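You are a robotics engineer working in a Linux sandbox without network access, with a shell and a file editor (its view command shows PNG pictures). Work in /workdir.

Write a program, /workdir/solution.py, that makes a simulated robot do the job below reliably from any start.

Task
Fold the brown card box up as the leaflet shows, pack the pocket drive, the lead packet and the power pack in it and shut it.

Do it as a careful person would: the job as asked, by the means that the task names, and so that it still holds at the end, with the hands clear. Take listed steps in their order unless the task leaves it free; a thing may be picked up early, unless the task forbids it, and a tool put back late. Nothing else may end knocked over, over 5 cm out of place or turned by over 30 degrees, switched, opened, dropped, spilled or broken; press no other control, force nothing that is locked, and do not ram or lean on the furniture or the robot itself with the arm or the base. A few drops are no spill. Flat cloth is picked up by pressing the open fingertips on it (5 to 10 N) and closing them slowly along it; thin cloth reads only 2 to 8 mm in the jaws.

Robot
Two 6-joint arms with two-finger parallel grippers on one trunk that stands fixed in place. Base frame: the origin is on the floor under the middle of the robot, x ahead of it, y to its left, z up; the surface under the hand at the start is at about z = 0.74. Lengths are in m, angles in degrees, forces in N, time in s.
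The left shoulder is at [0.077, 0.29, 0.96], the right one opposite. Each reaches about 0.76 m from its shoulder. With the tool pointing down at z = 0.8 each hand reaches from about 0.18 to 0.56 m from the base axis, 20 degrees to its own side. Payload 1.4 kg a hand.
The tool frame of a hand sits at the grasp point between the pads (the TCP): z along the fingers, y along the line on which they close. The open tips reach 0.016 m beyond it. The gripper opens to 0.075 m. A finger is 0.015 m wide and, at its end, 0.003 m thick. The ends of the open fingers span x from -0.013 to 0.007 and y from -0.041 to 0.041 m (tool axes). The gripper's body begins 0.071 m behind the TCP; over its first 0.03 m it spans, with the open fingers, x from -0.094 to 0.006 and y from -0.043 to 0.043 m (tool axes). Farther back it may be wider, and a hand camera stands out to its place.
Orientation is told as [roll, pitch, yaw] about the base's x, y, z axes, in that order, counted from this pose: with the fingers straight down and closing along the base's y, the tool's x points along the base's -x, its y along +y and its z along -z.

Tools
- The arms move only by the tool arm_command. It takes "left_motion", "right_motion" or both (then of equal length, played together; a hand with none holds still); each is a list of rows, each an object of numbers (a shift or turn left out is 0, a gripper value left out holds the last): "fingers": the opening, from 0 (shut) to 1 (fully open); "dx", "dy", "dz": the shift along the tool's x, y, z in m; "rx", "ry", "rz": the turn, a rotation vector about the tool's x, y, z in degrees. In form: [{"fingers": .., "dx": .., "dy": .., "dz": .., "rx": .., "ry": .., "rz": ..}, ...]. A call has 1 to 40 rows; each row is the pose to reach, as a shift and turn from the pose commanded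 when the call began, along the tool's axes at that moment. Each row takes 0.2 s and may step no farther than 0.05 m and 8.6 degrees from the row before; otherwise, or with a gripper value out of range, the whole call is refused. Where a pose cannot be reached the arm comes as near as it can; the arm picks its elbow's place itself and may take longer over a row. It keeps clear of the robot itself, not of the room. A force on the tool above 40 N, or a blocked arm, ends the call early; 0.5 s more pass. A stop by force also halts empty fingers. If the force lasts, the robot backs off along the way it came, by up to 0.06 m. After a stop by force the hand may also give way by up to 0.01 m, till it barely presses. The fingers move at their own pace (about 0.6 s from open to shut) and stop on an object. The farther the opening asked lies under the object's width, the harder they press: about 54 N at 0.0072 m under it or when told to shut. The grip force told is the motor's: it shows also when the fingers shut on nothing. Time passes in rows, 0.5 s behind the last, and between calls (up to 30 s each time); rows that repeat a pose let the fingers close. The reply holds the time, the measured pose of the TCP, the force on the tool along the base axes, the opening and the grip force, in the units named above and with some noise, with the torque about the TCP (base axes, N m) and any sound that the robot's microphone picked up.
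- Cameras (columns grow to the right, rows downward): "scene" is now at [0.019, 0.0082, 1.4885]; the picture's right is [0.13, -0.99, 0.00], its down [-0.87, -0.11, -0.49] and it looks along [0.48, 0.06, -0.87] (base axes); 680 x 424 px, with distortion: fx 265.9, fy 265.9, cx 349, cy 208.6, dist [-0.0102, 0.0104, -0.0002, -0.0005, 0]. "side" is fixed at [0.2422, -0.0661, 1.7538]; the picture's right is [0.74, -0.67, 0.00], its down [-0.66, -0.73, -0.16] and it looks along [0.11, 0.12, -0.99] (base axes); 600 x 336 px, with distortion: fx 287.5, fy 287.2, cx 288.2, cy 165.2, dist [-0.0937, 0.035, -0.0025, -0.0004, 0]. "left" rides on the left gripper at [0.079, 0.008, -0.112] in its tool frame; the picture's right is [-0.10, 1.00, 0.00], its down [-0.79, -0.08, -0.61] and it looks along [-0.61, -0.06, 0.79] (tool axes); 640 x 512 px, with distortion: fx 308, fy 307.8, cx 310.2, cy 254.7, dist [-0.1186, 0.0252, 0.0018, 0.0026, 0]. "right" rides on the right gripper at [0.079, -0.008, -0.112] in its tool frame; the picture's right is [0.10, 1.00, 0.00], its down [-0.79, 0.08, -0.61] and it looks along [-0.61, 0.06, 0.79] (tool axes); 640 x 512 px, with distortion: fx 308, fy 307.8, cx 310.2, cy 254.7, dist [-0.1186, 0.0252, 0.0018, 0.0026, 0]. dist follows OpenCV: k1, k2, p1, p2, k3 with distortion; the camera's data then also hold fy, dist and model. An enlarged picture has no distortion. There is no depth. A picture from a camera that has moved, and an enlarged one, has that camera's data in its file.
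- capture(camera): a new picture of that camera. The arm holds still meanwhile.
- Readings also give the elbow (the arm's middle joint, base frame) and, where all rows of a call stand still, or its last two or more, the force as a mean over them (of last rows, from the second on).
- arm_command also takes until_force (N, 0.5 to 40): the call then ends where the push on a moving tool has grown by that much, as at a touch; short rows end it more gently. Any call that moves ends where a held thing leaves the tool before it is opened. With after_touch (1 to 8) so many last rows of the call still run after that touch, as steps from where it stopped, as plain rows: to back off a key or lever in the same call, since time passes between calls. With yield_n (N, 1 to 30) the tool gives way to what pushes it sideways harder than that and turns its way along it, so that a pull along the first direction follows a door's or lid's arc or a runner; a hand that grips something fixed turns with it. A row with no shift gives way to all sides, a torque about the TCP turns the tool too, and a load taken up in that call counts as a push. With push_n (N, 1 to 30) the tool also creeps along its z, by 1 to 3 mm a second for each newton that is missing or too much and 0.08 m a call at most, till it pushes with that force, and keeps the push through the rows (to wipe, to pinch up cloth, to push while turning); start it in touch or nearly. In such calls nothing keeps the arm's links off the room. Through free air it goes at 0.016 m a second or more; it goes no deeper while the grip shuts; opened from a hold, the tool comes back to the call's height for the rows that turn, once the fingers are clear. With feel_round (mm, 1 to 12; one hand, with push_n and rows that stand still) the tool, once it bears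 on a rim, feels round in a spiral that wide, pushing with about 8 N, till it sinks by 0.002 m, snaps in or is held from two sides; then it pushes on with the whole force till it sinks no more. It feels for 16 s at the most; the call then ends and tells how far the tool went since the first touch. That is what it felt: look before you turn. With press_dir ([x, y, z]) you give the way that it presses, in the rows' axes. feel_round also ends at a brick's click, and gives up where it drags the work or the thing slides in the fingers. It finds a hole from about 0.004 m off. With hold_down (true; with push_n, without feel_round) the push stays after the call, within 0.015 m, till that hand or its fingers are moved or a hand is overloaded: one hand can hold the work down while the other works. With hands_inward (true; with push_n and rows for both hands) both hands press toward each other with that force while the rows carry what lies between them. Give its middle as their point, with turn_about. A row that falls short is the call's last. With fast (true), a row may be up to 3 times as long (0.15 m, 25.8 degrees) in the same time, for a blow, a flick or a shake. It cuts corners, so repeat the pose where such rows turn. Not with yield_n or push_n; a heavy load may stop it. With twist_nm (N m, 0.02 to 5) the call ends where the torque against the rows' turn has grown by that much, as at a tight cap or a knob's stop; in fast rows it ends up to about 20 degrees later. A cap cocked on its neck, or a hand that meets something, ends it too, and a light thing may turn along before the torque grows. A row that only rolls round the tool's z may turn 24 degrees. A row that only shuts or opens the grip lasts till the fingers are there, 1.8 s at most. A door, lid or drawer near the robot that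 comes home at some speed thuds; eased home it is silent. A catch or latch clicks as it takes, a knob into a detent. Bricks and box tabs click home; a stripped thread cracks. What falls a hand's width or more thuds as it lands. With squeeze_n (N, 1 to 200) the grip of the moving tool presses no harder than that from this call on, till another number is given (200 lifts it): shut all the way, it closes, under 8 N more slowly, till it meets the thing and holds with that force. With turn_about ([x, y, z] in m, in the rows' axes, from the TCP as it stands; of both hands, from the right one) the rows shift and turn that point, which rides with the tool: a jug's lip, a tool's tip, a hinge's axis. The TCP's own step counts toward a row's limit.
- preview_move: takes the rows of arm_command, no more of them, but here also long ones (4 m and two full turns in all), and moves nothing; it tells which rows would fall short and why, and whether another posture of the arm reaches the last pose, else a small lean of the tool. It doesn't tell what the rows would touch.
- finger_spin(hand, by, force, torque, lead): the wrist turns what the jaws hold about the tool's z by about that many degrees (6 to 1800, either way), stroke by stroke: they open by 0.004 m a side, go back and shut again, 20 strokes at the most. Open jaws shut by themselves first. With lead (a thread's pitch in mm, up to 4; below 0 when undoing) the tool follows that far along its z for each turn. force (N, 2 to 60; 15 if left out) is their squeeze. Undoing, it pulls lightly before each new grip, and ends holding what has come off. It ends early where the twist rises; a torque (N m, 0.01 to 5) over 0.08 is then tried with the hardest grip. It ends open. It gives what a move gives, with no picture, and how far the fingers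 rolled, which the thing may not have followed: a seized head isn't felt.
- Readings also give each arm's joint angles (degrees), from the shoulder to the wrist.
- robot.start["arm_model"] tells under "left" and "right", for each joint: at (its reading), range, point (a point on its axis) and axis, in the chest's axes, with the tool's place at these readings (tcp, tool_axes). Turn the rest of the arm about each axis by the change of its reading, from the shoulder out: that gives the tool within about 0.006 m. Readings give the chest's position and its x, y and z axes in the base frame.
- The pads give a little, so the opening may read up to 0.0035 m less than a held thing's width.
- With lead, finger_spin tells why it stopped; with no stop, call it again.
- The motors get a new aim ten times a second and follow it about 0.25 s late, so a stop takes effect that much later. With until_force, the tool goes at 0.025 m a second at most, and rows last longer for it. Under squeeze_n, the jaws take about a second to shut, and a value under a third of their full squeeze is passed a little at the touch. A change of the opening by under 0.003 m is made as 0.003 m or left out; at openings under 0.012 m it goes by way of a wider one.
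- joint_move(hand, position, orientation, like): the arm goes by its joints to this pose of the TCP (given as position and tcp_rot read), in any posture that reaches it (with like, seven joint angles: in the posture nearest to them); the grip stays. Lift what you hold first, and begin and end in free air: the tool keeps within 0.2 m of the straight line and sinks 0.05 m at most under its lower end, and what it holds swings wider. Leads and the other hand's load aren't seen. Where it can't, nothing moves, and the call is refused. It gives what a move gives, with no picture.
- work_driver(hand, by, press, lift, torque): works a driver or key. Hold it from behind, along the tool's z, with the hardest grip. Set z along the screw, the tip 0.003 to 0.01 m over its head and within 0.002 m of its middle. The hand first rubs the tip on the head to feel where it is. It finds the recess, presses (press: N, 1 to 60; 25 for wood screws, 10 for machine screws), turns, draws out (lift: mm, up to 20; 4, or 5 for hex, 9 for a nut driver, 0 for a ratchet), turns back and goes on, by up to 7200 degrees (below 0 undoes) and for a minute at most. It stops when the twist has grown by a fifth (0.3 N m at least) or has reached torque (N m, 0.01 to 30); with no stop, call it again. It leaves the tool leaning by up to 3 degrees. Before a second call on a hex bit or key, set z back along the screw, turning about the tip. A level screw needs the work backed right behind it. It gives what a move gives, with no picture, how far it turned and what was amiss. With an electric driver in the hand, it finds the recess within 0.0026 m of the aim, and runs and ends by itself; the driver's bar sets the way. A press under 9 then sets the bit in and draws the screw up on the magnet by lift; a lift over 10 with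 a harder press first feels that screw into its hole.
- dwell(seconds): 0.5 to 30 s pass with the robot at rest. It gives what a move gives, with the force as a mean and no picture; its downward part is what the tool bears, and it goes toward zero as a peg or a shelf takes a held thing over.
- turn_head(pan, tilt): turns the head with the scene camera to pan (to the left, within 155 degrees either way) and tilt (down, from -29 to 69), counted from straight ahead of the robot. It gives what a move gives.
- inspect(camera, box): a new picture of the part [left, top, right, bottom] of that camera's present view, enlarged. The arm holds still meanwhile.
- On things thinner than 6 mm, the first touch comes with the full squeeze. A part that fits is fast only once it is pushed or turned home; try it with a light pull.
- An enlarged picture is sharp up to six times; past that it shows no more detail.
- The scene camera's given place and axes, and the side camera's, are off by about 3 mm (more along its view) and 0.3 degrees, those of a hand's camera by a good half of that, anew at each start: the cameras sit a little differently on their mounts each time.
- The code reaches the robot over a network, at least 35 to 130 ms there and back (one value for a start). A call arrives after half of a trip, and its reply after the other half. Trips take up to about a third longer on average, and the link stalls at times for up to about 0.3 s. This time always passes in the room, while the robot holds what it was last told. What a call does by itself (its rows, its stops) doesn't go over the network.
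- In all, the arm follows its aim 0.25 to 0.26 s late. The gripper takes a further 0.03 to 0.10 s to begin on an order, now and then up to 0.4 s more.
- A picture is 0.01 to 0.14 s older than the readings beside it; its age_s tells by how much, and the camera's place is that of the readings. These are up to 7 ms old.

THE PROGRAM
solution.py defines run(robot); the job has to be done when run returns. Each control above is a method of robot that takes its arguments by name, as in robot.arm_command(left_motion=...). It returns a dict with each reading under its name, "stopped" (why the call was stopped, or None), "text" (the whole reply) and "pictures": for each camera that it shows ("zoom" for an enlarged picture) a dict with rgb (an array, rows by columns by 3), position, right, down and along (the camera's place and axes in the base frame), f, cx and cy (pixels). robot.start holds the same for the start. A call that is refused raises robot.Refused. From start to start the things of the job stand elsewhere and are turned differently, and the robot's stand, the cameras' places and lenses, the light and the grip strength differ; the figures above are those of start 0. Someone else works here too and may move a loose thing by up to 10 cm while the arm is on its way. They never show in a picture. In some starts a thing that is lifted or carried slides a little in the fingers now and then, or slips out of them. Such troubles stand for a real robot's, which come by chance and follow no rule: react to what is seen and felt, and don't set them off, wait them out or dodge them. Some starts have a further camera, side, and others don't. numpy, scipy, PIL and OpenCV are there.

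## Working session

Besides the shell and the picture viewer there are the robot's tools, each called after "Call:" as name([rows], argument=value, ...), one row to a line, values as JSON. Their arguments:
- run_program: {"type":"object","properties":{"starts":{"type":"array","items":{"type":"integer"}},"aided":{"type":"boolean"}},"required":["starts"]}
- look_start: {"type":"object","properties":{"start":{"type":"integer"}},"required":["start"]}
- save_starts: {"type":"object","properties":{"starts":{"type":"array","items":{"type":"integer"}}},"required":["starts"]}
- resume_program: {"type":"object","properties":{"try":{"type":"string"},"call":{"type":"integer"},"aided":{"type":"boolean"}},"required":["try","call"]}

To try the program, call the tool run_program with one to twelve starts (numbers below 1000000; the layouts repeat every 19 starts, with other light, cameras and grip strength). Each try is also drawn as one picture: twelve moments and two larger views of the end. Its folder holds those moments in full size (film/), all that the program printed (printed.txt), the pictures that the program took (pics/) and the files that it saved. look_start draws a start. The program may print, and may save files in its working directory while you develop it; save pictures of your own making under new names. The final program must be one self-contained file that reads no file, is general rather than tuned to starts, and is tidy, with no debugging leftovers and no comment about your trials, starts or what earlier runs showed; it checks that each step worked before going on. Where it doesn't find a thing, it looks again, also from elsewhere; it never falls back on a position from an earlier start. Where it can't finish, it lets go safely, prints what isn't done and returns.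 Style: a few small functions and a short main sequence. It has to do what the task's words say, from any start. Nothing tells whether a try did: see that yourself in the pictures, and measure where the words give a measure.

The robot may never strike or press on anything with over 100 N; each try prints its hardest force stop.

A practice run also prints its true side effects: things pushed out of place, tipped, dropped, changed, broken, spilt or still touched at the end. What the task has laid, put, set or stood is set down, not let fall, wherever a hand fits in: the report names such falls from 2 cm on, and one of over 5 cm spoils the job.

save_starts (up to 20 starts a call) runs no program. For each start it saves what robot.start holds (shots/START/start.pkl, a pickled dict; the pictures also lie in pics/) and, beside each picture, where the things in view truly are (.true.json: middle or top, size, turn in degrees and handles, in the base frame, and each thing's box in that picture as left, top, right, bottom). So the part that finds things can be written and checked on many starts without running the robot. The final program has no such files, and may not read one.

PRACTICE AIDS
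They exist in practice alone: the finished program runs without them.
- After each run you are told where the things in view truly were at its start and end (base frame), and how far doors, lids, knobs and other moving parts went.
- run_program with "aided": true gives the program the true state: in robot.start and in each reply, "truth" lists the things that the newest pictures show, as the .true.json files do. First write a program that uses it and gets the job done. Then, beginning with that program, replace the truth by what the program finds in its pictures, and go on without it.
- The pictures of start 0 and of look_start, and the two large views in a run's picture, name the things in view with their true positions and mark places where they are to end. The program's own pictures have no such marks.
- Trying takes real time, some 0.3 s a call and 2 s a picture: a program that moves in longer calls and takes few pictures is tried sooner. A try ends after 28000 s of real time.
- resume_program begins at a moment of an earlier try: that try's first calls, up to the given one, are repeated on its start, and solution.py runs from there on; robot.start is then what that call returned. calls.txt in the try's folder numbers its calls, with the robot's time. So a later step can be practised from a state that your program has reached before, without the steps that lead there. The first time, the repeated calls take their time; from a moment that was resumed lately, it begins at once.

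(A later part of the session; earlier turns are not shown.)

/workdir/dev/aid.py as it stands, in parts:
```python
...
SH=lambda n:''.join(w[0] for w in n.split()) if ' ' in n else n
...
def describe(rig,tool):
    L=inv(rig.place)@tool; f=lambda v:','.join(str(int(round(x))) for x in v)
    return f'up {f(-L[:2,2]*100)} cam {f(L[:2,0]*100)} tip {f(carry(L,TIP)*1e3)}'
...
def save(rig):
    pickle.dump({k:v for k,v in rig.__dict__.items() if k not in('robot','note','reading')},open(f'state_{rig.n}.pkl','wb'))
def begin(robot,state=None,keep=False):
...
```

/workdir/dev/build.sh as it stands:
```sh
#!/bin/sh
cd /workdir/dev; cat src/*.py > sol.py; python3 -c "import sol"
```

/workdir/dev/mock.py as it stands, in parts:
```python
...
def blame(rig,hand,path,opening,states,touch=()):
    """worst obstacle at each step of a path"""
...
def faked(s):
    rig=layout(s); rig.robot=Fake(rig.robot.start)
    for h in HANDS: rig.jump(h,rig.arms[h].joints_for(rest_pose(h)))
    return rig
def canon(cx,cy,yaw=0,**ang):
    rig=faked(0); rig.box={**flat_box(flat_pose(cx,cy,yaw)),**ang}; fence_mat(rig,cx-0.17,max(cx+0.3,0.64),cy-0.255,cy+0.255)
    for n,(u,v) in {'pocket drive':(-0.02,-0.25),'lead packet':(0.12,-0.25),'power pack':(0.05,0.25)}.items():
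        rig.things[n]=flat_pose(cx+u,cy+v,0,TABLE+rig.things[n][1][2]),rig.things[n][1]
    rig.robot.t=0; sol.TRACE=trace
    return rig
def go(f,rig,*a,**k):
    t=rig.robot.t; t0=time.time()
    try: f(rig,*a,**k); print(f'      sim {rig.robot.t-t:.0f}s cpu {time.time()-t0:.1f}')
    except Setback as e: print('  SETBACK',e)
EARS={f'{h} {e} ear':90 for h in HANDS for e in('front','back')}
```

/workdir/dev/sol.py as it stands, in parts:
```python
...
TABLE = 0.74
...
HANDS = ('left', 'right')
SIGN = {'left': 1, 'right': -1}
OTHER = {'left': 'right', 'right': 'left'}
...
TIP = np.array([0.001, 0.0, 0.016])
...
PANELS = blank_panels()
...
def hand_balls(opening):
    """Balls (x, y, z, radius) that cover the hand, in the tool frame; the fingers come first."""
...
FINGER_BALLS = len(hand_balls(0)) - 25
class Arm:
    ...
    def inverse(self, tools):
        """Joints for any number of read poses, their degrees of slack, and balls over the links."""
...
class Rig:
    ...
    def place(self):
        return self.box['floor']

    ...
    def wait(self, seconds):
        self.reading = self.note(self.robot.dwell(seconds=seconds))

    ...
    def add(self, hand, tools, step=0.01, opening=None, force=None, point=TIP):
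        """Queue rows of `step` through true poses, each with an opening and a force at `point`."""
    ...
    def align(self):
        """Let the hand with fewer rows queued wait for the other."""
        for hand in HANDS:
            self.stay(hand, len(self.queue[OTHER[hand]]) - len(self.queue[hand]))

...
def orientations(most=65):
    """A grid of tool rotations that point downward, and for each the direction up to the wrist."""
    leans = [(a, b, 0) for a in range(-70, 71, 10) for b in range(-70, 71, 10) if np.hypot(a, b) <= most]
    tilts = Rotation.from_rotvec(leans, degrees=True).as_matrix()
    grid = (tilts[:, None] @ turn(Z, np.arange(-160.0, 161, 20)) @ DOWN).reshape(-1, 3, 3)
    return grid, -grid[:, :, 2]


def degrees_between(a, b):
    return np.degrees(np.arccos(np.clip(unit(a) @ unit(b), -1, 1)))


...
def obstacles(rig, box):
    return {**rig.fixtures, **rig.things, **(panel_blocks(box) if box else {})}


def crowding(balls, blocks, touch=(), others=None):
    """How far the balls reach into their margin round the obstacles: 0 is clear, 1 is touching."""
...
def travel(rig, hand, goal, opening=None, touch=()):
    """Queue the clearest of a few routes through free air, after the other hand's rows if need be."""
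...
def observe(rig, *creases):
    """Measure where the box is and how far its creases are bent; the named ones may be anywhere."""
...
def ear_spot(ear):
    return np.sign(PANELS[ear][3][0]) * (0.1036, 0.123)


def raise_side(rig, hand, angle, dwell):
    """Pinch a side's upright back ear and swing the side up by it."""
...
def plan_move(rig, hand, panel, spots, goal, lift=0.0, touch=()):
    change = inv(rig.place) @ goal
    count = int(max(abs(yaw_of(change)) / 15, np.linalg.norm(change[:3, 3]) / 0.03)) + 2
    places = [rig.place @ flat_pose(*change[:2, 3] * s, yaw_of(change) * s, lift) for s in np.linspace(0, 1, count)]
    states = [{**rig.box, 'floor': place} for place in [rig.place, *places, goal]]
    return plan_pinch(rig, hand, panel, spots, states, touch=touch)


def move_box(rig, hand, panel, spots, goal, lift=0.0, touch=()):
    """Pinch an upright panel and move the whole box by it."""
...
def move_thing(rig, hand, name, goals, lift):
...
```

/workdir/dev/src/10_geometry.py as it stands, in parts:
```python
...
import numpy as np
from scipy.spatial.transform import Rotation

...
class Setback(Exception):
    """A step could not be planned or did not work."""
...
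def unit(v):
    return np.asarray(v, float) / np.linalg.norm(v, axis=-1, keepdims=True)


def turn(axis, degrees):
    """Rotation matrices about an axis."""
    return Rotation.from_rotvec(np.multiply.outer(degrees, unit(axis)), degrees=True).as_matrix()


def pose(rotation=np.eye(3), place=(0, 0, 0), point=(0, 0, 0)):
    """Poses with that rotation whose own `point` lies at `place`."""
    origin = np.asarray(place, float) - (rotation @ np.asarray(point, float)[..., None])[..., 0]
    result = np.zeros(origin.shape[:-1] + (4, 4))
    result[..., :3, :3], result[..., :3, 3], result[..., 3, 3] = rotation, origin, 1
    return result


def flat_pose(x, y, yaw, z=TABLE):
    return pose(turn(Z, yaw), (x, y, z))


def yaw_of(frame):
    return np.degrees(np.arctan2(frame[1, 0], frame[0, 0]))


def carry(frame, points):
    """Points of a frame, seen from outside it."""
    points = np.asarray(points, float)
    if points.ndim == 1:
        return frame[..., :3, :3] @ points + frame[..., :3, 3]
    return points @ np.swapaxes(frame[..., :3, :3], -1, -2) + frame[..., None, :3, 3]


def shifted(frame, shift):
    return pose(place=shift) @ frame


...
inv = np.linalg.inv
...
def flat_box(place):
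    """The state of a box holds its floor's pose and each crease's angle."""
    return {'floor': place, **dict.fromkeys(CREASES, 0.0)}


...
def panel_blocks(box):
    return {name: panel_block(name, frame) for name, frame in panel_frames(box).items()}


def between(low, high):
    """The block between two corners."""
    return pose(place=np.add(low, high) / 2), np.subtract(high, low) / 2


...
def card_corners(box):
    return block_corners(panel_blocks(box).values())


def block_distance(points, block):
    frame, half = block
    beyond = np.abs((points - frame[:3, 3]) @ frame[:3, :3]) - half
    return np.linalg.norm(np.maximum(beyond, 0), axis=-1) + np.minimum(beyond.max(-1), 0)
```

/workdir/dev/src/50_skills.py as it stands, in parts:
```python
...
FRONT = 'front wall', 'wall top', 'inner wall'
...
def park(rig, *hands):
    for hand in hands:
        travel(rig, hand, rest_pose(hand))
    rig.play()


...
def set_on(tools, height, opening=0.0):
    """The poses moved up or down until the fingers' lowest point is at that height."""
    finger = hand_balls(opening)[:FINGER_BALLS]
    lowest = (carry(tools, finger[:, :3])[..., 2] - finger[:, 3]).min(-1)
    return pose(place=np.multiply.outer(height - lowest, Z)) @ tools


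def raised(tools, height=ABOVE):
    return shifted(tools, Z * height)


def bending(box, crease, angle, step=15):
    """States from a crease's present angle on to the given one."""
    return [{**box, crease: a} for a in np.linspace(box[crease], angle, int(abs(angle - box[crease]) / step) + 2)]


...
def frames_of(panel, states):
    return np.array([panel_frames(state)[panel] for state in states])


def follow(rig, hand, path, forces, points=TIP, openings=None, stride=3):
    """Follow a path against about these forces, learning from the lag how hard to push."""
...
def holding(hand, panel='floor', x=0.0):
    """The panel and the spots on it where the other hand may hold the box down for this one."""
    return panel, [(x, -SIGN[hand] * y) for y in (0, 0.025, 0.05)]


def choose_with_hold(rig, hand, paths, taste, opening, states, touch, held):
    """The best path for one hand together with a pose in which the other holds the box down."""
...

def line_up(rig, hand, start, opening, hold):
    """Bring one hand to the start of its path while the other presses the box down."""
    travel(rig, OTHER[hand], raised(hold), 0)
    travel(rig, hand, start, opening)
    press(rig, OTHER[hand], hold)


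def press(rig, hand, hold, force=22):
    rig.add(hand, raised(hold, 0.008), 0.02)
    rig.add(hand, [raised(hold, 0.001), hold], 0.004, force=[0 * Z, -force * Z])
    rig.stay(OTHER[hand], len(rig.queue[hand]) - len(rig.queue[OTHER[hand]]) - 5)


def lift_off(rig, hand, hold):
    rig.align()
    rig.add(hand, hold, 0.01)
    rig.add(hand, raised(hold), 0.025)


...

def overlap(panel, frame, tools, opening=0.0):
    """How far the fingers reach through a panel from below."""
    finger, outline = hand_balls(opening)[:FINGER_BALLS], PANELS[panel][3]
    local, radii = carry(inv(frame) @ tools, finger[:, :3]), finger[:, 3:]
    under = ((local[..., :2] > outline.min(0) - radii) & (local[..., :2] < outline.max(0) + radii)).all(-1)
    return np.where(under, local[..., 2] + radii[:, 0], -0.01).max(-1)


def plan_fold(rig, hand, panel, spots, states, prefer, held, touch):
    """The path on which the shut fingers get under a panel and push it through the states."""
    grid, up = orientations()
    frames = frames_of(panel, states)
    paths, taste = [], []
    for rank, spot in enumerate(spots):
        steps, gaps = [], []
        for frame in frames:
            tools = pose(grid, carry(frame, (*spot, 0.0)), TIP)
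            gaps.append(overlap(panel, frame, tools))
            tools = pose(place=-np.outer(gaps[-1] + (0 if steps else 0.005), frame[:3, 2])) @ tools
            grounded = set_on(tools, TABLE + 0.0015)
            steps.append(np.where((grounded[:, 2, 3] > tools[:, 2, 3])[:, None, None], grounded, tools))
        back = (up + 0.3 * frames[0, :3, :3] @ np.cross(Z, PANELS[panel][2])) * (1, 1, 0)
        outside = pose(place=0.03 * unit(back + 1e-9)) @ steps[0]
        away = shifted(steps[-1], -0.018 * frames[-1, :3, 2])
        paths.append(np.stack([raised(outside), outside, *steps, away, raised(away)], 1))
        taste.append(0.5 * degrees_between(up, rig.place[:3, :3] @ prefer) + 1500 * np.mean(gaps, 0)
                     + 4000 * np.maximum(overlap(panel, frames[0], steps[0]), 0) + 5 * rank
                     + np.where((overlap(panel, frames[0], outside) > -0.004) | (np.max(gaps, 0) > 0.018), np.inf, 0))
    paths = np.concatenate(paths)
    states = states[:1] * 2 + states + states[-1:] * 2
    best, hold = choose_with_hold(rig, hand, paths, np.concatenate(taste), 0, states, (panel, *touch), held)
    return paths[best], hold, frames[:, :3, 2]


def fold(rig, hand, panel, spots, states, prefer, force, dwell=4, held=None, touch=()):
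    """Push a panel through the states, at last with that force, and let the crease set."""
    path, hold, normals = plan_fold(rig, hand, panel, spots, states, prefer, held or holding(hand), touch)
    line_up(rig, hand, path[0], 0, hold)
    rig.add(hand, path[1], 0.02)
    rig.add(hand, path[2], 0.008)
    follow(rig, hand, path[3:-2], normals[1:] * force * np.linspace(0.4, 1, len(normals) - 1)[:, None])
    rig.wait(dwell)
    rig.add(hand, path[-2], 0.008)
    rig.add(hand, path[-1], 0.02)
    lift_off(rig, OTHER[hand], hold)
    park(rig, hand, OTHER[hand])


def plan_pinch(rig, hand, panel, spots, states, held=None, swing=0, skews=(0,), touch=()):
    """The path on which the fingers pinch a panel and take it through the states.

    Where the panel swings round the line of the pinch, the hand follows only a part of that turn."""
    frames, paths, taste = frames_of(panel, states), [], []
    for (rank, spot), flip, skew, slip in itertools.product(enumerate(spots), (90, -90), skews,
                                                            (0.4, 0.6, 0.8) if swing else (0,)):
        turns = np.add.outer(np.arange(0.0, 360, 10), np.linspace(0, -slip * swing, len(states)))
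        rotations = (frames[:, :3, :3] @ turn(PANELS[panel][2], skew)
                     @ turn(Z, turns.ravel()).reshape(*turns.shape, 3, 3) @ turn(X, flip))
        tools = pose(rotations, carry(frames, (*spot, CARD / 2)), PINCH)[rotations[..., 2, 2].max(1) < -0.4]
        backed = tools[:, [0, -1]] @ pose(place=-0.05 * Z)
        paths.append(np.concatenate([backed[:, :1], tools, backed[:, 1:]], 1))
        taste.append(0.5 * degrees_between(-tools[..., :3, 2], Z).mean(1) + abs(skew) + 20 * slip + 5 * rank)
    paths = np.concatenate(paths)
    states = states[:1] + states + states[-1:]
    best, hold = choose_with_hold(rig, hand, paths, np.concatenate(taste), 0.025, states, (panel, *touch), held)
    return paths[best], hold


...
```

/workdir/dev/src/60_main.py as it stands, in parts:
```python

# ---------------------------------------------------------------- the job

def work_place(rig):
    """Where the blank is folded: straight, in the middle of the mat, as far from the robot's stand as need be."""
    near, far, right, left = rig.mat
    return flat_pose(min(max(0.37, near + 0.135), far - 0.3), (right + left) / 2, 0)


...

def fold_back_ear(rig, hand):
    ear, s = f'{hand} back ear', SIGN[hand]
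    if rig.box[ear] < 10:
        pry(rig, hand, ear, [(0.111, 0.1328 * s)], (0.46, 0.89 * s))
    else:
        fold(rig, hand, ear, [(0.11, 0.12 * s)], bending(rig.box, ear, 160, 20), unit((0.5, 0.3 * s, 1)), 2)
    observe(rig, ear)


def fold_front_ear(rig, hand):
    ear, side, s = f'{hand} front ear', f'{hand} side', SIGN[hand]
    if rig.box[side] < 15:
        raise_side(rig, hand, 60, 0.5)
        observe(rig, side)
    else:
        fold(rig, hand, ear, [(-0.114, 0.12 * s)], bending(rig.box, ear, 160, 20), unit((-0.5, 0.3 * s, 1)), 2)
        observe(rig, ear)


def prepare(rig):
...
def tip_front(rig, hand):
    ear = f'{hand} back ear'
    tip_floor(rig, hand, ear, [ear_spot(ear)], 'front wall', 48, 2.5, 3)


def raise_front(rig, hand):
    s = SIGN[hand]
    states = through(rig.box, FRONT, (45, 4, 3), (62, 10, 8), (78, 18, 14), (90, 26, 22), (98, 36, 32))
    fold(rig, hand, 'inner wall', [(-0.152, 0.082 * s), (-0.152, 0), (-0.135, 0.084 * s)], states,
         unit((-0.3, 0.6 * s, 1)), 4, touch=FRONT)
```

```bash
cd /workdir/dev && python3 - <<'E'
s=open('src/50_skills.py').read()
def rep(a,b):
    global s
    assert s.count(a)>=1,a
    s=s.replace(a,b)
i=s.index('def plan_fold'); j=s.index('def fold(')
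s=s[:i]+'''def under_edge(panel, frame, rotations, edge, outward, clearance):
    """Poses with the fingertips as far under a panel's edge as their slope allows, and that slope."""
    tools = slopes = None
    for depth in (0.003, 0.007, 0.012):
        tips = pose(rotations, carry(frame, np.r_[edge, 0] - outward * depth), TIP)
        gaps = overlap(panel, frame, tips)
        tips = pose(place=-np.outer(gaps + clearance, frame[:3, 2])) @ tips
        grounded = set_on(tips, TABLE + 0.0015)
        lifts = np.maximum(grounded[:, 2, 3] - tips[:, 2, 3], 0)
        tips[:, 2, 3] += lifts
        steep = np.maximum(gaps - 0.002, 0) / depth + 1000 * np.maximum(lifts - clearance, 0)
        if tools is None:
            tools, slopes = tips, steep + 0.5
        else:
            fits = (gaps < 0.014) & (lifts <= clearance + 0.001)
            tools[fits], slopes[fits] = tips[fits], steep[fits]
    return tools, slopes


def plan_fold(rig, hand, panel, edges, states, held, touch):
    """The path on which the shut fingers get under a panel at one of the edges and push it through the states."""
    grid, up = orientations()
    frames, paths, taste = frames_of(panel, states), [], []
    for edge, outward in edges:
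        outward = unit((*outward, 0))
        near = (up @ frames[0, :3, :3] @ outward > -0.1) & (rig.arms[hand].inverse(
            pose(grid, carry(frames[0], (*edge, 0)), TIP))[1] > 0)
        steps, slopes = zip(*(under_edge(panel, frame, grid[near], edge, outward, 0 if k else 0.005)
                              for k, frame in enumerate(frames)))
        outside = shifted(steps[0], 0.02 * unit(frames[0, :3, :3] @ outward * (1, 1, 0)))
        away = shifted(steps[-1], -0.018 * frames[-1, :3, 2])
        paths.append(np.stack([raised(outside), outside, *steps, away, raised(away)], 1))
        taste.append(0.3 * degrees_between(up[near], Z) + 25 * np.mean(slopes, 0)
                     + np.where((slopes[0] > 4) | (np.max(slopes[1:], 0) > 3), np.inf, 0))
    paths, states = np.concatenate(paths), states[:1] * 2 + states + states[-1:] * 2
    best, hold = choose_with_hold(rig, hand, paths, np.concatenate(taste), 0, states, (panel, *touch), held)
    return paths[best], hold, frames[:, :3, 2]


'''+s[j:]
rep("def fold(rig, hand, panel, spots, states, prefer, force,","def fold(rig, hand, panel, edges, states, force,")
rep("plan_fold(rig, hand, panel, spots, states, prefer, held or","plan_fold(rig, hand, panel, edges, states, held or")
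open('src/50_skills.py','w').write(s)
s=open('src/60_main.py').read()
rep("[(0.11, 0.12 * s)], bending(rig.box, ear, 160, 20), unit((0.5, 0.3 * s, 1)), 2)","ear_edges(ear), bending(rig.box, ear, 160, 20), 2)")
rep("[(-0.114, 0.12 * s)], bending(rig.box, ear, 160, 20), unit((-0.5, 0.3 * s, 1)), 2)","ear_edges(ear), bending(rig.box, ear, 160, 20), 2)")
rep("def fold_back_ear","""def ear_edges(ear):
    x, s = np.sign(PANELS[ear][3][0])
    tip = np.abs(PANELS[ear][3][:, 0]).max()
    return [((x * tip, s * 0.117), (x, 0)), ((x * (tip - 0.008), s * 0.132), (x * 0.46, s * 0.89))]


def fold_back_ear""")
rep("""[(-0.152, 0.082 * s), (-0.152, 0), (-0.135, 0.084 * s)], states,
         unit((-0.3, 0.6 * s, 1)), 4, touch=FRONT)""","""[((-0.1645, y * s), (-1, 0)) for y in (0.02, 0.08)], states, 4, touch=FRONT)""")
open('src/60_main.py','w').write(s)
E
./build.sh; cat >> mock.py <<'E'
def cost(f,rig,*a,**k):
    """planning only"""
    class Done(Exception): pass
    def tr(*x):
        if x[0]=='plan': raise Done(x[4],x)
    sol.TRACE=tr
    try: f(rig,*a,**k); return '  ok'
    except Done as e: return f'{e.args[0]:4.0f}'
    except Setback: return '   -'
def posed(cx,cy,yaw,far=0.65,**ang):
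    rig=canon(cx,cy,yaw,**ang); rig.things={}; rig.fixtures['leaflet']=between((max(far,card_corners(rig.box)[...,0].max()+.01),-1,0),(2,1,1.2)); del rig.fixtures['poster']; return rig
E
cat > /tmp/q.py <<'E'
import sys; sys.path.insert(0,'/workdir/dev')
from mock import *
U={**EARS,'left side':52,'right side':52}
print('cx yaw   Bfold(l r) Ffold(l r) tip(l r) raise(l r) roll(l r)')
for cx,cy,yaw in((.34,0,0),(.36,0,0),(.38,0,0),(.42,-.1,0),(.34,-.02,20),(.35,-.04,35),(.37,-.06,50),(.42,-.14,35)):
    o=[]
    o+=[cost(fold_back_ear,posed(cx,cy,yaw,**{f'{h} back ear':15}),h) for h in HANDS]
    o+=[cost(fold_front_ear,posed(cx,cy,yaw,**{f'{h} back ear':90,f'{h} side':21}),h) for h in HANDS]
    o+=[cost(tip_front,posed(cx,cy,yaw,**U),h) for h in HANDS]
    o+=[cost(raise_front,posed(cx,cy,yaw,**U,**{'front wall':23}),h) for h in HANDS]
    o+=[cost(roll_over,posed(cx,cy,yaw,**U,**{'front wall':55,'wall top':16,'inner wall':14}),h) for h in HANDS]
    print(cx,yaw,*o,flush=True)
E
time python3 /tmp/q.py
```

```text
cx yaw   Bfold(l r) Ffold(l r) tip(l r) raise(l r) roll(l r)
0.34 0    -    -    -    -  160  160    -    -   29   29
0.36 0    -    -    -    -   99   99    -    -   27   27
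0.38 0    -    -    -    -   69   69    -    -   30   30
0.42 0    -    -   58   64   39   42    -    -   31   58
0.34 20   34    -    -   47   80   43    -    -   77   21
0.35 35   27    -    -   40   51   52    -   37    -    6
0.37 50   25    -    -   49   46   86    -   21    -    5
0.42 35   30    -    -   55   41   51    -   31    -   14
real	0m43.251s
user	0m42.746s
sys	0m0.456s
```

```bash
cd /workdir/dev && python3 - <<'E'
s=open('src/50_skills.py').read()
def rep(a,b):
    global s
    assert s.count(a)>=1,a
    s=s.replace(a,b)
rep('''    finger, outline = hand_balls(opening)[:FINGER_BALLS], PANELS[panel][3]
    local, radii = carry(inv(frame) @ tools, finger[:, :3]), finger[:, 3:]
    under = ((local[..., :2] > outline.min(0) - radii) & (local[..., :2] < outline.max(0) + radii)).all(-1)
    return np.where(under, local[..., 2] + radii[:, 0], -0.01).max(-1)''','''    finger, rim = hand_balls(0)[:FINGER_BALLS], ConvexHull(PANELS[panel][3]).equations
    local, radii = carry(inv(frame) @ tools, finger[:, :3]), finger[:, 3]
    beyond = np.maximum((local[..., :2] @ rim[:, :2].T + rim[:, 2]).max(-1), 0)
    return np.where(beyond < radii, local[..., 2] + np.sqrt(np.abs(radii ** 2 - beyond ** 2)), -0.01).max(-1)''')
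rep("def overlap(panel, frame, tools, opening=0.0):","def overlap(panel, frame, tools):")
open('src/50_skills.py','w').write(s)
s=open('src/10_geometry.py').read(); rep('from scipy.spatial.tr','from scipy.spatial import ConvexHull\nfrom scipy.spatial.tr'); open('src/10_geometry.py','w').write(s)
E
./build.sh; cat > /tmp/spy.py <<'E'
realr=sol.ranked
def spy(rig,hand,paths,taste,opening,states=None,touch=(),others=None):
    taste=np.asarray(taste,float); L=list(itertools.islice(realr(rig,hand,paths,taste,opening,states,touch,others),30))
    if L: b,c=L[0]; print('  ok',hand,round(c),round(taste[b]),describe(rig,paths[b][2]),'->',describe(rig,paths[b][-3]),blame(rig,hand,paths[b],opening,states or [rig.box],touch))
    else:
        slack=rig.arms[hand].inverse(paths)[1].min(1); idx=[i for i in np.argsort(taste) if slack[i]>4 and np.isfinite(taste[i])][:400]
        if not idx: print('  no IK',len(taste),np.isfinite(taste).sum(),slack.max())
        else:
            balls=rig.arms[hand].balls(paths[idx],opening)[1]
            cr=np.max([crowding(balls[:,k],obstacles(rig,states[k] if states else rig.box),touch,others) for k in range(paths.shape[1])],0); b=idx[cr.argmin()]
            print('  NO',hand,len(idx),round(cr.min(),2),describe(rig,paths[b][2]),'->',describe(rig,paths[b][-3]),blame(rig,hand,paths[b],opening,states or [rig.box],touch))
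    return iter(L)
sol.ranked=spy
E
cat > /tmp/q2.py <<'E'
import sys; sys.path.insert(0,'/workdir/dev')
from mock import *
exec(open('/tmp/spy.py').read())
h='left'
for cx in (.34,.42):
  print(cost(fold_back_ear,posed(cx,0,0,**{f'{h} back ear':15}),h))
  print(cost(fold_front_ear,posed(cx,0,0,**{f'{h} back ear':90,f'{h} side':21}),h))
E
python3 /tmp/q2.py
```

```text
  ok left 27 27 up 15,76 cam -95,29 tip 114,129,4 -> up 15,76 cam -95,29 tip 37,121,18 slack 19 . . . . . . . . . . . . .
  ok right 0 0 up 0,0 cam -50,87 tip 0,0,2 -> up 0,0 cam -50,87 tip 0,0,72 slack 17 . . .
  27
  ok left 102 35 up 0,50 cam -77,-56 tip -117,133,3 -> up 0,50 cam -77,-56 tip -33,113,29 slack 18 . 0.7:plate#24 0.7:plate#24 0.2:plate#24 . . . . . . . . . .
  ok right 0 0 up 0,0 cam -77,64 tip 0,0,2 -> up 0,0 cam -77,64 tip 0,0,72 slack 32 . . .
 102
  ok left 43 30 up 0,77 cam -77,41 tip 114,129,4 -> up 0,77 cam -77,41 tip 37,121,18 slack 10 . 0.0:leads#24 . . . . . . . . . . .
  ok right 0 0 up 0,0 cam -50,87 tip 0,0,2 -> up 0,0 cam -50,87 tip 0,0,72 slack 22 . . .
  43
  ok left 31 29 up -17,50 cam -53,-77 tip -117,133,4 -> up -17,50 cam -53,-77 tip -33,113,29 slack 24 . . . . . . . . . . . . . .
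  ok right 0 0 up 0,0 cam -94,34 tip 0,0,2 -> up 0,0 cam -94,34 tip 0,0,72 slack 14 . . .
  31
```

```bash
cd /workdir/dev && sed -i 's/((-0.1645, y \* s), (-1, 0)) for y in (0.02, 0.08)/((-0.1675, y), (-1, 0)) for y in (0.05 * s, -0.05 * s)/' src/60_main.py && ./build.sh && sed -i 's/for cx,cy,yaw in.*/for cx,cy,yaw in((.34,0,0),(.36,0,0),(.38,0,0),(.42,-.1,0),(.34,0,10),(.34,-.02,20),(.35,-.04,35),(.42,-.14,35)):/' /tmp/q.py && python3 /tmp/q.py
```

```text
cx yaw   Bfold(l r) Ffold(l r) tip(l r) raise(l r) roll(l r)
0.34 0   27   27  102  102  160  160    -    -   29   29
0.36 0   28   28   92   92   99   99    -    -   27   27
0.38 0   30   30   52   52   69   69    -    -   30   30
0.42 0   43   64   28   35   39   42    -    -   31   58
0.34 10   24   48    -   45  123   79    -    -   32   19
0.34 20   24    -    -   29   80   43    -    -   77   21
0.35 35   24    -    -   24   51   52    -   37    -    6
0.42 35   24    -    -   32   41   51    -   34    -   14
```

```bash
cd /workdir/dev && cat >> src/60_main.py <<'E'


def fold_on_lid(rig, hand, panel, angle=160):
    s = np.sign(PANELS[panel][1][1])
    edges = ([((0.2894, y), (1, 0)) for y in (0, 0.05, -0.05)] + [((0.281, 0.078 * s), (0.29, 0.96 * s)) for s in (1, -1)]
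             if panel == 'flap' else [((x, 0.1266 * s), (0, s)) for x in (0.19, 0.22)] + [((0.238, 0.118 * s), (0.94, 0.35 * s))])
    states = bending({**rig.box, 'back wall': 0, 'lid': 0, panel: max(rig.box[panel], 22)}, panel, angle, 20)
    spots = [(0.17, 0), (0.15, 0.04), (0.15, -0.04)] if panel == 'flap' else [(0.185, 0), (0.185, -0.04 * s), (0.15, 0), (0.22, 0)]
    fold(rig, hand, panel, edges, states, 9, held=('lid', spots))
E
./build.sh; cat > /tmp/q.py <<'E'
import sys; sys.path.insert(0,'/workdir/dev')
from mock import *
T={**EARS,'left side':90,'right side':90,**dict.fromkeys(FRONT,90)}
print('lid centre, yaw   Lwing(l r) Rwing(l r) flap(l r)')
for lx,ly,yaw in((.45,0,0),(.51,0,0),(.40,.08,35),(.46,.0,35),(.36,.08,60),(.42,.0,60),(.33,.08,90),(.38,0.0,90),(.42,-.02,90),(.33,.08,120),(.38,.0,120),(.33,0,180),(.4,0,180)):
    c=np.array([lx,ly,0])-turn(Z,yaw)@X*.185; o=[]
    for p in('left wing','right wing','flap'): o+=[cost(fold_on_lid,posed(c[0],c[1],yaw,**T),h,p) for h in HANDS]+['|']
    print(lx,ly,yaw,*o,flush=True)
E
time python3 /tmp/q.py
```

```text
lid centre, yaw   Lwing(l r) Rwing(l r) flap(l r)
0.45 0 0   18    - |    -   20 |    -    - |
0.51 0 0   25    - |    -   25 |    -    - |
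0.4 0.08 35   22    - |    -   20 |   27    - |
0.46 0.0 35   22   78 |    -   33 |   30    - |
0.36 0.08 60   94    - |    -   32 |   17    - |
0.42 0.0 60   25   59 |    -    - |   27    - |
0.33 0.08 90    -    - |   68    - |    -    - |
0.38 0.0 90    -    - |    -    - |    -    - |
0.42 -0.02 90   34   34 |    -    - |    -    - |
0.33 0.08 120    -    - |   29    - |   44    - |
0.38 0.0 120  207   80 |   27    - |   23   84 |
0.33 0 180    -   21 |   16    - |    -    - |
0.4 0 180    -   16 |   16    - |   36   36 |
real	0m42.046s
user	0m41.843s
sys	0m0.392s
```

```bash
cd /workdir/dev && python3 - <<'E'
s=open('src/60_main.py').read()
i=s.index('def work_place'); j=s.index('def ear_edges')
s=s[:i]+'''def work_place(rig, yaw, nearer=0.0):
    """A pose for the box, turned by yaw, that keeps it on the mat and off the leaflet."""
    near, far, right, left = rig.mat
    x = min(max(0.37, near + 0.12), far - 0.31)
    return flat_pose(x - nearer, (right + left) / 2 - 0.07 * np.sin(np.radians(yaw)), yaw)


def room_round(rig, name, frame):
    """A thing's distances there from the card as it lies, from its work places and from the other things."""
    half = rig.things[name][1]
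    points = carry(frame, list(itertools.product(*(np.linspace(-h, h, 5) for h in half[:2]), [0])))
    groups = [panel_blocks(rig.box).values(),
              [block for yaw in (EAR_YAW, FRONT_YAW) for block in panel_blocks(flat_box(work_place(rig, yaw))).values()],
              [block for other, block in rig.things.items() if other != name]]
    return np.array([min(block_distance(points * (1, 1, 0) + TABLE * Z, block).min() for block in group) for group in groups])


def make_room(rig):
    """Set the things that lie near the card at the mat's edges."""
    near, far, right, left = rig.mat
    wanted = np.array([0.05, 0.06, 0.012])
    for name in list(rig.things) * 2:
        frame = rig.things[name][0]
        hand, edge = ('left', left) if frame[1, 3] > rig.place[1, 3] else ('right', right)
        lack = (wanted - room_round(rig, name, frame)).max()
        goals = []
        for x in np.arange(max(near + 0.06, 0.26), far - 0.08, 0.01):
            goal = flat_pose(x, edge - SIGN[hand] * 0.003, 0)
            room = room_round(rig, name, goal)
            if room[[0, 2]].min() > 0.012 and max((wanted - room).max(), 0) < lack - 0.008:
                goals.append((max((wanted - room).max(), 0) + 0.02 * abs(x - 0.38), len(goals), goal))
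        if goals:
            move_thing(rig, hand, name, [goal for *_, goal in sorted(goals)[:5]], 0.015)


'''+s[j:]
s=s.replace("# ---------------------------------------------------------------- the job\n","# ---------------------------------------------------------------- the job\n\nEAR_YAW, FRONT_YAW = -10, 35\n")
s+='''

def move_by_ear(rig, hand, goal):
    ear = f'{hand} back ear'
    move_box(rig, hand, ear, [ear_spot(ear)], goal)
    observe(rig)
'''
open('src/60_main.py','w').write(s)
E
./build.sh; cat > /tmp/q.py <<'E'
import sys; sys.path.insert(0,'/workdir/dev')
from mock import *
for s in range(19):
    rig=faked(s); moves=[]
    sol.TRACE=lambda *a: a[0]=='grip' and moves.append(SH(a[1]))
    try: make_room(rig)
    except Setback as e: moves.append(str(e))
    W=work_place(rig,0)[:2,3]
    o=' '.join(f"{SH(n)}({(b[0][0,3]-W[0])*1e3:.0f},{(b[0][1,3]-W[1])*1e3:.0f}){room_round(rig,n,b[0])[:2]*1e3//1}" for n,b in sorted(rig.things.items()))
    c=[]
    for h in HANDS:
        e=f'{h} back ear'; c.append(cost(fold_back_ear,rig,h)); rig.box[e]=15; c.append(cost(fold_back_ear,rig,h)); rig.box[e]=90
        try: plan_move(rig,h,e,[ear_spot(e)],work_place(rig,EAR_YAW)); c.append('ok')
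        except Setback: c.append('--')
        rig.box[e]=0
    print(s,f'{W[0]:.2f}',moves,o,*c,flush=True)
E
time python3 /tmp/q.py
```

```text
0 0.37 ['pd', 'lp', 'pp'] lp(120,-252)[48. 57.] pd(-90,-252)[87. 13.] pp(10,252)[78. 72.]    9    - ok    0   33 ok
1 0.33 ['pd', 'lp', 'pp'] lp(200,-252)[60. 75.] pd(80,-252)[66. 31.] pp(30,252)[89. 61.]    0    - ok    0   28 ok
2 0.33 ['pd', 'lp', 'pp'] lp(-10,-252)[90. 11.] pd(140,-252)[90. 64.] pp(30,252)[89. 61.]    0   31 ok    0   51 ok
3 0.42 ['pd', 'lp', 'pp'] lp(120,-252)[71. 57.] pd(240,-252)[50. 69.] pp(-40,252)[70. 65.]   27    - --   23    - ok
4 0.37 ['pd', 'pp'] lp(174,-274)[26. 89.] pd(50,-252)[38. 14.] pp(10,252)[55. 72.]   18    - ok    0   30 ok
5 0.37 ['pd', 'lp', 'pp'] lp(131,-252)[78. 63.] pd(-99,-252)[93. 15.] pp(11,252)[83. 71.]   12   89 ok    0   65 ok
6 0.33 ['pd', 'pp'] lp(239,-216)[11. 15.] pd(140,-252)[53. 64.] pp(30,252)[91. 61.]    0    - ok    0   26 ok
7 0.37 ['pd', 'lp', 'pp'] lp(239,-252)[122.  75.] pd(119,-252)[74. 52.] pp(9,252)[83. 72.]    0   25 ok   21    - ok
8 0.33 ['pd', 'lp', 'pp'] lp(-10,-252)[79. 11.] pd(140,-252)[58. 64.] pp(30,252)[91. 61.]    0    - ok    0   25 ok
9 0.34 ['pp'] lp(127,-270)[60. 82.] pd(-10,-262)[63. 12.] pp(26,252)[83. 63.]    9   80 ok    0   32 ok
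10 0.37 ['pd', 'lp', 'pp'] lp(244,-252)[68. 75.] pd(124,-252)[70. 54.] pp(14,252)[82. 70.]   15    - ok    3   63 ok
11 0.34 ['pd', 'the right hand cannot take the lead packet'] lp(252,-160)[53. -1.] pd(142,-252)[104.  65.] pp(-10,215)[45. 26.]    0   25 ok    6    - ok
12 0.33 ['pd', 'lp', 'pp'] lp(9,-252)[69.  9.] pd(139,-252)[103.  63.] pp(29,252)[63. 61.]    0   25 ok    9    - ok
13 0.37 ['pd', 'lp', 'pp'] lp(257,-252)[115.  76.] pd(137,-252)[89. 62.] pp(7,252)[90. 72.]    8   49 ok   18    - ok
14 0.37 ['pd', 'lp'] lp(221,-252)[125.  75.] pd(101,-252)[91. 41.] pp(-12,272)[101.  88.]    0   27 ok    9    - ok
15 0.33 ['pd', 'lp', 'pp'] lp(100,-252)[96. 45.] pd(220,-252)[129.  69.] pp(30,252)[63. 61.]    0   25 ok   12    - ok
16 0.33 ['pd', 'lp', 'pp'] lp(227,-252)[121.  75.] pd(107,-252)[92. 45.] pp(27,252)[79. 62.]    0   27 ok    6   46 ok
17 0.34 ['pd', 'lp', 'pp'] lp(220,-252)[113.  75.] pd(100,-252)[89. 41.] pp(30,252)[84. 60.]    0   28 ok    3   35 ok
18 0.33 ['pd', 'lp', 'pp'] lp(168,-252)[41. 75.] pd(48,-252)[59. 13.] pp(28,252)[82. 62.]    9   78 ok    0   31 ok
real	0m32.464s
user	0m31.978s
sys	0m0.474s
```

```bash
cd /workdir/dev && python3 - <<'E'
s=open('src/60_main.py').read()
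s=s.replace("def work_place(rig, yaw, nearer=0.0):","def work_place(rig, yaw):").replace("flat_pose(x - nearer, (right + left) / 2 - 0.07 * np.sin(np.radians(yaw)), yaw)","flat_pose(x, (right + left) / 2, yaw)")
s=s.replace("wanted = np.array([0.05, 0.06, 0.012])","wanted = np.array([0.05, 0.055, 0.02])").replace("0.02 * abs(x - 0.38)","0.02 * abs(x - 0.36 + 0.08 * SIGN[hand])")
s+='''

def keep_at(rig, done, action, *arguments, tries=4):
    """Repeat an action until it has had its effect."""
    for _ in range(tries):
        if done():
            return
        action(rig, *arguments)
    if not done():
        raise Setback(f'{action.__name__} {arguments}')


def fold_ears(rig):
    first = 'left' if yaw_of(rig.place) > 0 else 'right'
    keep_at(rig, lambda: rig.box[f'{first} back ear'] > 75, fold_back_ear, first)
    move_by_ear(rig, first, work_place(rig, EAR_YAW))
    make_room(rig)
    keep_at(rig, lambda: rig.box[f'{OTHER[first]} back ear'] > 75, fold_back_ear, OTHER[first])
    keep_at(rig, lambda: rig.box['left front ear'] > 75, fold_front_ear, 'left')
    keep_at(rig, lambda: rig.box['right side'] > 15, fold_front_ear, 'right')
    move_by_ear(rig, 'left', work_place(rig, FRONT_YAW))
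    keep_at(rig, lambda: rig.box['right front ear'] > 75, fold_front_ear, 'right')
'''
open('src/60_main.py','w').write(s)
E
./build.sh; cat > ../solution.py <<'E'
import sys; sys.path.insert(0,'/workdir/dev')
from aid import *
def run(robot):
    t0=time.time(); print('start',time.strftime('%H:%M:%S'))
    rig=begin(robot,keep=True)
    try:
        prepare(rig); make_room(rig); observe(rig)
        fold_ears(rig)
        for h in HANDS: raise_side(rig,h,92,6); observe(rig,f'{h} side')
        tip_front(rig,'left'); observe(rig,'front wall')
        raise_front(rig,'right'); observe(rig,*FRONT)
    except Setback as e: print('SETBACK',e); save(rig)
    print('real',time.time()-t0,'sim',rig.reading['t'])
E
cat > /tmp/q.py <<'E'
import sys; sys.path.insert(0,'/workdir/dev')
from mock import *
for s in (0,2):
    rig=faked(s); sol.TRACE=trace; sol.observe=lambda rig,*c: 0
    make_room(rig); print([(n,(b[0][:2,3]*1e3).round()) for n,b in rig.things.items()])
    def st(**k): rig.box.update({a.replace('_',' '):b for a,b in k.items()})
    f='left' if yaw_of(rig.place)>0 else 'right'; o=OTHER[f]
    go(fold_back_ear,rig,f); rig.box[f'{f} back ear']=15; go(fold_back_ear,rig,f); rig.box[f'{f} back ear']=90
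    go(move_by_ear,rig,f,work_place(rig,EAR_YAW))
    go(fold_back_ear,rig,o); rig.box[f'{o} back ear']=15; go(fold_back_ear,rig,o); rig.box[f'{o} back ear']=90
    go(fold_front_ear,rig,'left'); st(left_side=21); go(fold_front_ear,rig,'left'); st(left_front_ear=90)
    go(fold_front_ear,rig,'right'); st(right_side=21); go(move_by_ear,rig,'left',work_place(rig,FRONT_YAW))
    go(fold_front_ear,rig,'right'); st(right_front_ear=90)
    for h in HANDS: go(raise_side,rig,h,92,6); rig.box[f'{h} side']=52
    go(tip_front,rig,'left'); st(front_wall=23); go(raise_front,rig,'right'); st(front_wall=55,wall_top=16,inner_wall=14); go(roll_over,rig,'right'); print(rig.robot.t)
E
python3 /tmp/q.py | grep -v '^grip' | paste -sd' ' | sed 's/plan/\n/g' | cut -c1-150
```

```text
[('pocket drive', array([ 260., -231.])), ('lead packet', array([ 530., -231.])), ('power pack', array([280., 273.]))]   
 r rbe 0 up 12,-23 cam -89,-46 tip 104,-120,5 | up 0,0 cam 56,83 tip 0,0,2       sim 15s cpu 0.3   
 r rbe 31 up 18,-62 cam -83,-51 tip 115,-129,3 | up 0,0 cam 56,83 tip 0,0,2       sim 21s cpu 0.5       sim 9s cpu 0.1   
 l lbe 8 up -4,31 cam -90,41 tip 109,118,6 | up 0,0 cam -64,77 tip 0,0,2       sim 18s cpu 0.3   SETBACK the hands have no clear way to the left back 
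 l lbe 26 up 0,14 cam 0,-99 tip 71,114,28 | up -14,-20 cam 65,-76 tip 0,0,3       sim 19s cpu 0.8   
 l lfe 75 up -6,34 cam -87,-48 tip -117,133,2 | up 0,0 cam -87,50 tip 0,0,2       sim 23s cpu 0.7   
 r rbe 30 up 0,-41 cam 0,-91 tip 71,-113,28 | up -49,-9 cam 54,75 tip 0,0,5       sim 21s cpu 0.6       sim 10s cpu 0.1   
 r rfe 24 up -50,-43 cam -59,80 tip -117,-132,3 | up 0,0 cam 100,9 tip 0,0,2       sim 22s cpu 0.7   
 l lbe 40 up 0,53 cam 0,85 tip 71,96,33 | up -50,-43 cam 34,-89 tip 0,0,4       sim 29s cpu 0.9   
 r rbe 75 up 0,6 cam 0,100 tip 71,-101,32 | up -21,55 cam 74,64 tip 0,0,4       sim 26s cpu 4.5   
 l lbe 41 up -13,62 cam 10,79 tip 63,81,57 | up -42,-31 cam -89,-1 tip -87,0,4       sim 25s cpu 1.8   
 r iw 44 up -24,-4 cam 8,99 tip -164,-50,21 | up 20,28 cam -59,80 tip 0,0,3       sim 22s cpu 0.6   
 r fw 6 up 0,0 cam 0,100 tip -90,0,77 | up 10,14 cam -82,57 tip 50,0,2 rolled 0.00 0       sim 22s cpu 0.3 326.40000000000003 [('pocket drive', array(
 l lbe 0 up 12,23 cam -89,46 tip 104,120,5 | up 0,0 cam -47,88 tip 0,0,2       sim 18s cpu 0.3   
 l lbe 31 up 3,77 cam -93,25 tip 114,129,4 | up 0,0 cam -47,88 tip 0,0,2       sim 23s cpu 0.6       sim 9s cpu 0.1   
 r rbe 0 up 12,-23 cam -89,-46 tip 104,-120,5 | up 0,0 cam 87,50 tip 0,0,2       sim 16s cpu 0.3   
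 r rbe 25 up 27,-60 cam -88,-48 tip 114,-129,3 | up 0,0 cam 87,50 tip 0,0,2       sim 22s cpu 0.5   
 l lbe 30 up 0,14 cam 0,99 tip 71,116,27 | up -31,-23 cam 84,-52 tip 0,0,4       sim 20s cpu 0.5   SETBACK the hands have no clear way to the left fro
 r rbe 30 up 0,-56 cam 0,-83 tip 71,-112,29 | up -36,11 cam 82,51 tip 0,0,4       sim 21s cpu 0.8       sim 10s cpu 0.1   
 r rfe 27 up -29,-41 cam 2,90 tip -117,-133,4 | up 0,0 cam -57,82 tip 0,0,2       sim 22s cpu 0.7   
 l lbe 39 up 0,25 cam 0,97 tip 71,99,32 | up -50,-43 cam 34,-89 tip 0,0,4       sim 28s cpu 1.0   
 r rbe 40 up 0,6 cam 0,100 tip 71,-101,32 | up -53,37 cam 18,93 tip 0,0,4       sim 26s cpu 2.3   
 l lbe 74 up -15,47 cam 8,88 tip 63,83,56 | up -42,-31 cam -79,-34 tip -87,-25,4       sim 24s cpu 1.6   SETBACK the hands have no clear way to the in
 r fw 6 up 0,0 cam 0,100 tip -90,0,77 | up 10,14 cam -82,57 tip 50,0,2 rolled 0.00 0       sim 22s cpu 0.3 307.6
```

```bash
cd /workdir/dev && python3 - <<'E'
s=open('src/50_skills.py').read()
i=s.index('def under_edge'); j=s.index('def plan_pinch')
s=s[:i]+'''def under_edge(panel, frame, rotations, edge, outward):
    """Poses with the fingertips hooked as far under a panel's edge as they go, and how steeply they stand to it."""
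    def hooked(slopes):
        reach = np.outer(np.cos(np.radians(slopes)), outward) + np.outer(np.sin(np.radians(slopes)), Z)
        tools = pose(rotations, carry(frame, np.r_[edge, 0] - 0.012 * reach), TIP)
        tools[:, 2, 3] = np.maximum(tools[:, 2, 3], set_on(tools, TABLE + 0.0015)[:, 2, 3])
        return tools

    slopes = np.full(len(rotations), 128.0)
    for step in (64, 32, 16, 8, 4):
        slopes -= step * (overlap(panel, frame, hooked(slopes - step)) < 0.0005)
    tools = hooked(slopes)
    return tools, np.where(carry(inv(frame) @ tools, TIP)[:, 2] < 0, slopes, 180)


def plan_fold(rig, hand, panel, edges, states, held, touch, steepest):
    """The path on which the shut fingers get under a panel at one of the edges and push it through the states."""
    grid, up = orientations()
    frames, paths, taste, pushes = frames_of(panel, states), [], [], []
    for edge, outward in edges:
        outward = unit((*outward, 0))
        near = (up @ frames[0, :3, :3] @ outward > -0.4) & (rig.arms[hand].inverse(
            pose(grid, carry(frames[0], (*edge, 0)), TIP))[1] > 0)
        steps, slopes = zip(*(under_edge(panel, frame, grid[near], edge, outward) for frame in frames))
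        outside = shifted(steps[0], 0.018 * unit(frames[0, :3, :3] @ outward * (1, 1, 0)))
        away = shifted(steps[-1], -0.018 * frames[-1, :3, 2])
        paths.append(np.stack([raised(outside), outside, *steps, away, raised(away)], 1))
        slopes = np.transpose(slopes)
        taste.append(0.3 * degrees_between(up[near], Z) + 0.006 * (slopes ** 2).mean(1)
                     + np.where((slopes[:, 0] > steepest) | (slopes[:, 1:].max(1) > 95), np.inf, 0))
        pushes.append(frames[:, :3, 2] - np.clip(slopes / 40 - 1, 0, 1)[..., None] * (frames[:, :3, :3] @ outward))
    paths, states = np.concatenate(paths), states[:1] * 2 + states + states[-1:] * 2
    best, hold = choose_with_hold(rig, hand, paths, np.concatenate(taste), 0, states, (panel, *touch), held)
    return paths[best], hold, np.concatenate(pushes)[best]


def fold(rig, hand, panel, edges, states, force, dwell=4, held=None, touch=()):
    """Push a panel through the states, at last with that force, and let the crease set."""
    sprung = held and held[0] == 'lid'
    path, hold, pushes = plan_fold(rig, hand, panel, edges, states, held or holding(hand), touch, 60 if sprung else 105)
    line_up(rig, hand, path[0], 0, hold, not sprung)
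    rig.add(hand, path[1], 0.02)
    rig.add(hand, path[2], 0.008)
    if sprung:
        rig.align()
        press(rig, OTHER[hand], hold)
        rig.align()
    follow(rig, hand, path[3:-2], pushes[1:] * force * np.linspace(0.4, 1, len(pushes) - 1)[:, None])
    rig.wait(dwell)
    rig.add(hand, path[-2], 0.008)
    rig.add(hand, path[-1], 0.02)
    lift_off(rig, OTHER[hand], hold)
    park(rig, hand, OTHER[hand])


'''+s[j:]
s=s.replace('def line_up(rig, hand, start, opening, hold):','def line_up(rig, hand, start, opening, hold, pressing=True):').replace('''    travel(rig, hand, start, opening)
    press(rig, OTHER[hand], hold)''','''    travel(rig, hand, start, opening)
    if pressing:
        press(rig, OTHER[hand], hold)''')
open('src/50_skills.py','w').write(s)
E
./build.sh; cat > /tmp/q3.py <<'E'
import sys; sys.path.insert(0,'/workdir/dev')
from mock import *
U={**EARS,'left side':52,'right side':52}
print('cx yaw   Bfold(l r) Ffold(l r) raise(l r)')
for cx,cy,yaw in((.33,0,0),(.37,0,0),(.42,-.1,0),(.33,0,10),(.37,0,10),(.33,0,20),(.33,0,35),(.42,-.1,35)):
    o=[]
    o+=[cost(fold_back_ear,posed(cx,cy,yaw,**{f'{h} back ear':15}),h) for h in HANDS]
    o+=[cost(fold_front_ear,posed(cx,cy,yaw,**{f'{h} back ear':90,f'{h} side':21}),h) for h in HANDS]
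    o+=[cost(raise_front,posed(cx,cy,yaw,**U,**{'front wall':23}),h) for h in HANDS]
    print(cx,yaw,*o,flush=True)
E
time python3 /tmp/q3.py;  python3 /tmp/q.py | grep -v '^grip' | paste -sd' ' | sed 's/plan/\n/g' | cut -c1-150 | head -16
```

```text
cx yaw   Bfold(l r) Ffold(l r) raise(l r)
0.33 0   15   15   32   32    -    -
0.37 0   19   19   18   18    -    -
0.42 0   24   27   17   27   58   88
0.33 10   20   24   76   23    -    -
0.37 10   20   22   27   24    -    -
0.33 20   19   22    -   25    -    -
0.33 35   19   32    -   25    -   28
0.42 35   16   53   36   25  141   25
[('pocket drive', array([ 260., -231.])), ('lead packet', array([ 530., -231.])), ('power pack', array([280., 273.]))]   
 r rbe 0 up 12,-23 cam -89,-46 tip 104,-120,5 | up 0,0 cam 56,83 tip 0,0,2       sim 15s cpu 0.3   
 r rbe 18 up 0,0 cam -100,7 tip 124,-117,2 | up 0,0 cam -81,-59 tip 0,0,2       sim 21s cpu 0.8       sim 9s cpu 0.1   
 l lbe 8 up -4,31 cam -90,41 tip 109,118,6 | up 0,0 cam -64,77 tip 0,0,2       sim 18s cpu 0.3   
 l lbe 22 up -6,34 cam -65,-73 tip 116,133,3 | up 0,0 cam -87,50 tip 0,0,2       sim 22s cpu 0.7   
 l lbe 26 up 0,14 cam 0,-99 tip 71,114,28 | up -14,-20 cam 65,-76 tip 0,0,3       sim 19s cpu 0.8   
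 l lfe 19 up -3,17 cam -64,-76 tip -118,133,2 | up 0,0 cam -98,-17 tip 0,0,2       sim 21s cpu 1.1   
 r rbe 30 up 0,-41 cam 0,-91 tip 71,-113,28 | up -49,-9 cam 54,75 tip 0,0,5       sim 21s cpu 0.5       sim 10s cpu 0.1   
 r rfe 23 up -10,-14 cam 8,99 tip -118,-133,2 | up 24,4 cam -94,26 tip 0,0,3       sim 23s cpu 1.3   
 l lbe 40 up 0,53 cam 0,85 tip 71,96,33 | up -50,-43 cam 34,-89 tip 0,0,4       sim 29s cpu 1.0   
 r rbe 75 up 0,6 cam 0,100 tip 71,-101,32 | up -21,55 cam 74,64 tip 0,0,4       sim 26s cpu 4.3   
 l lbe 41 up -13,62 cam 10,79 tip 63,81,57 | up -42,-31 cam -89,-1 tip -87,0,4       sim 25s cpu 1.8   
 r iw 21 up -20,-28 cam 6,95 tip -163,-50,25 | up 10,14 cam -82,57 tip 0,0,2       sim 22s cpu 1.1   
 r fw 6 up 0,0 cam 0,100 tip -90,0,77 | up 10,14 cam -82,57 tip 50,0,2 rolled 0.00 0       sim 22s cpu 0.3 347.8000000000002 [('pocket drive', array([
 l lbe 0 up 12,23 cam -89,46 tip 104,120,5 | up 0,0 cam -47,88 tip 0,0,2       sim 18s cpu 0.3   
 l lbe 19 up 0,0 cam -100,3 tip 124,117,2 | up -1,-17 cam -74,66 tip 0,0,3       sim 23s cpu 0.8       sim 9s cpu 0.1   
real	0m42.461s
user	0m41.415s
sys	0m0.491s
```

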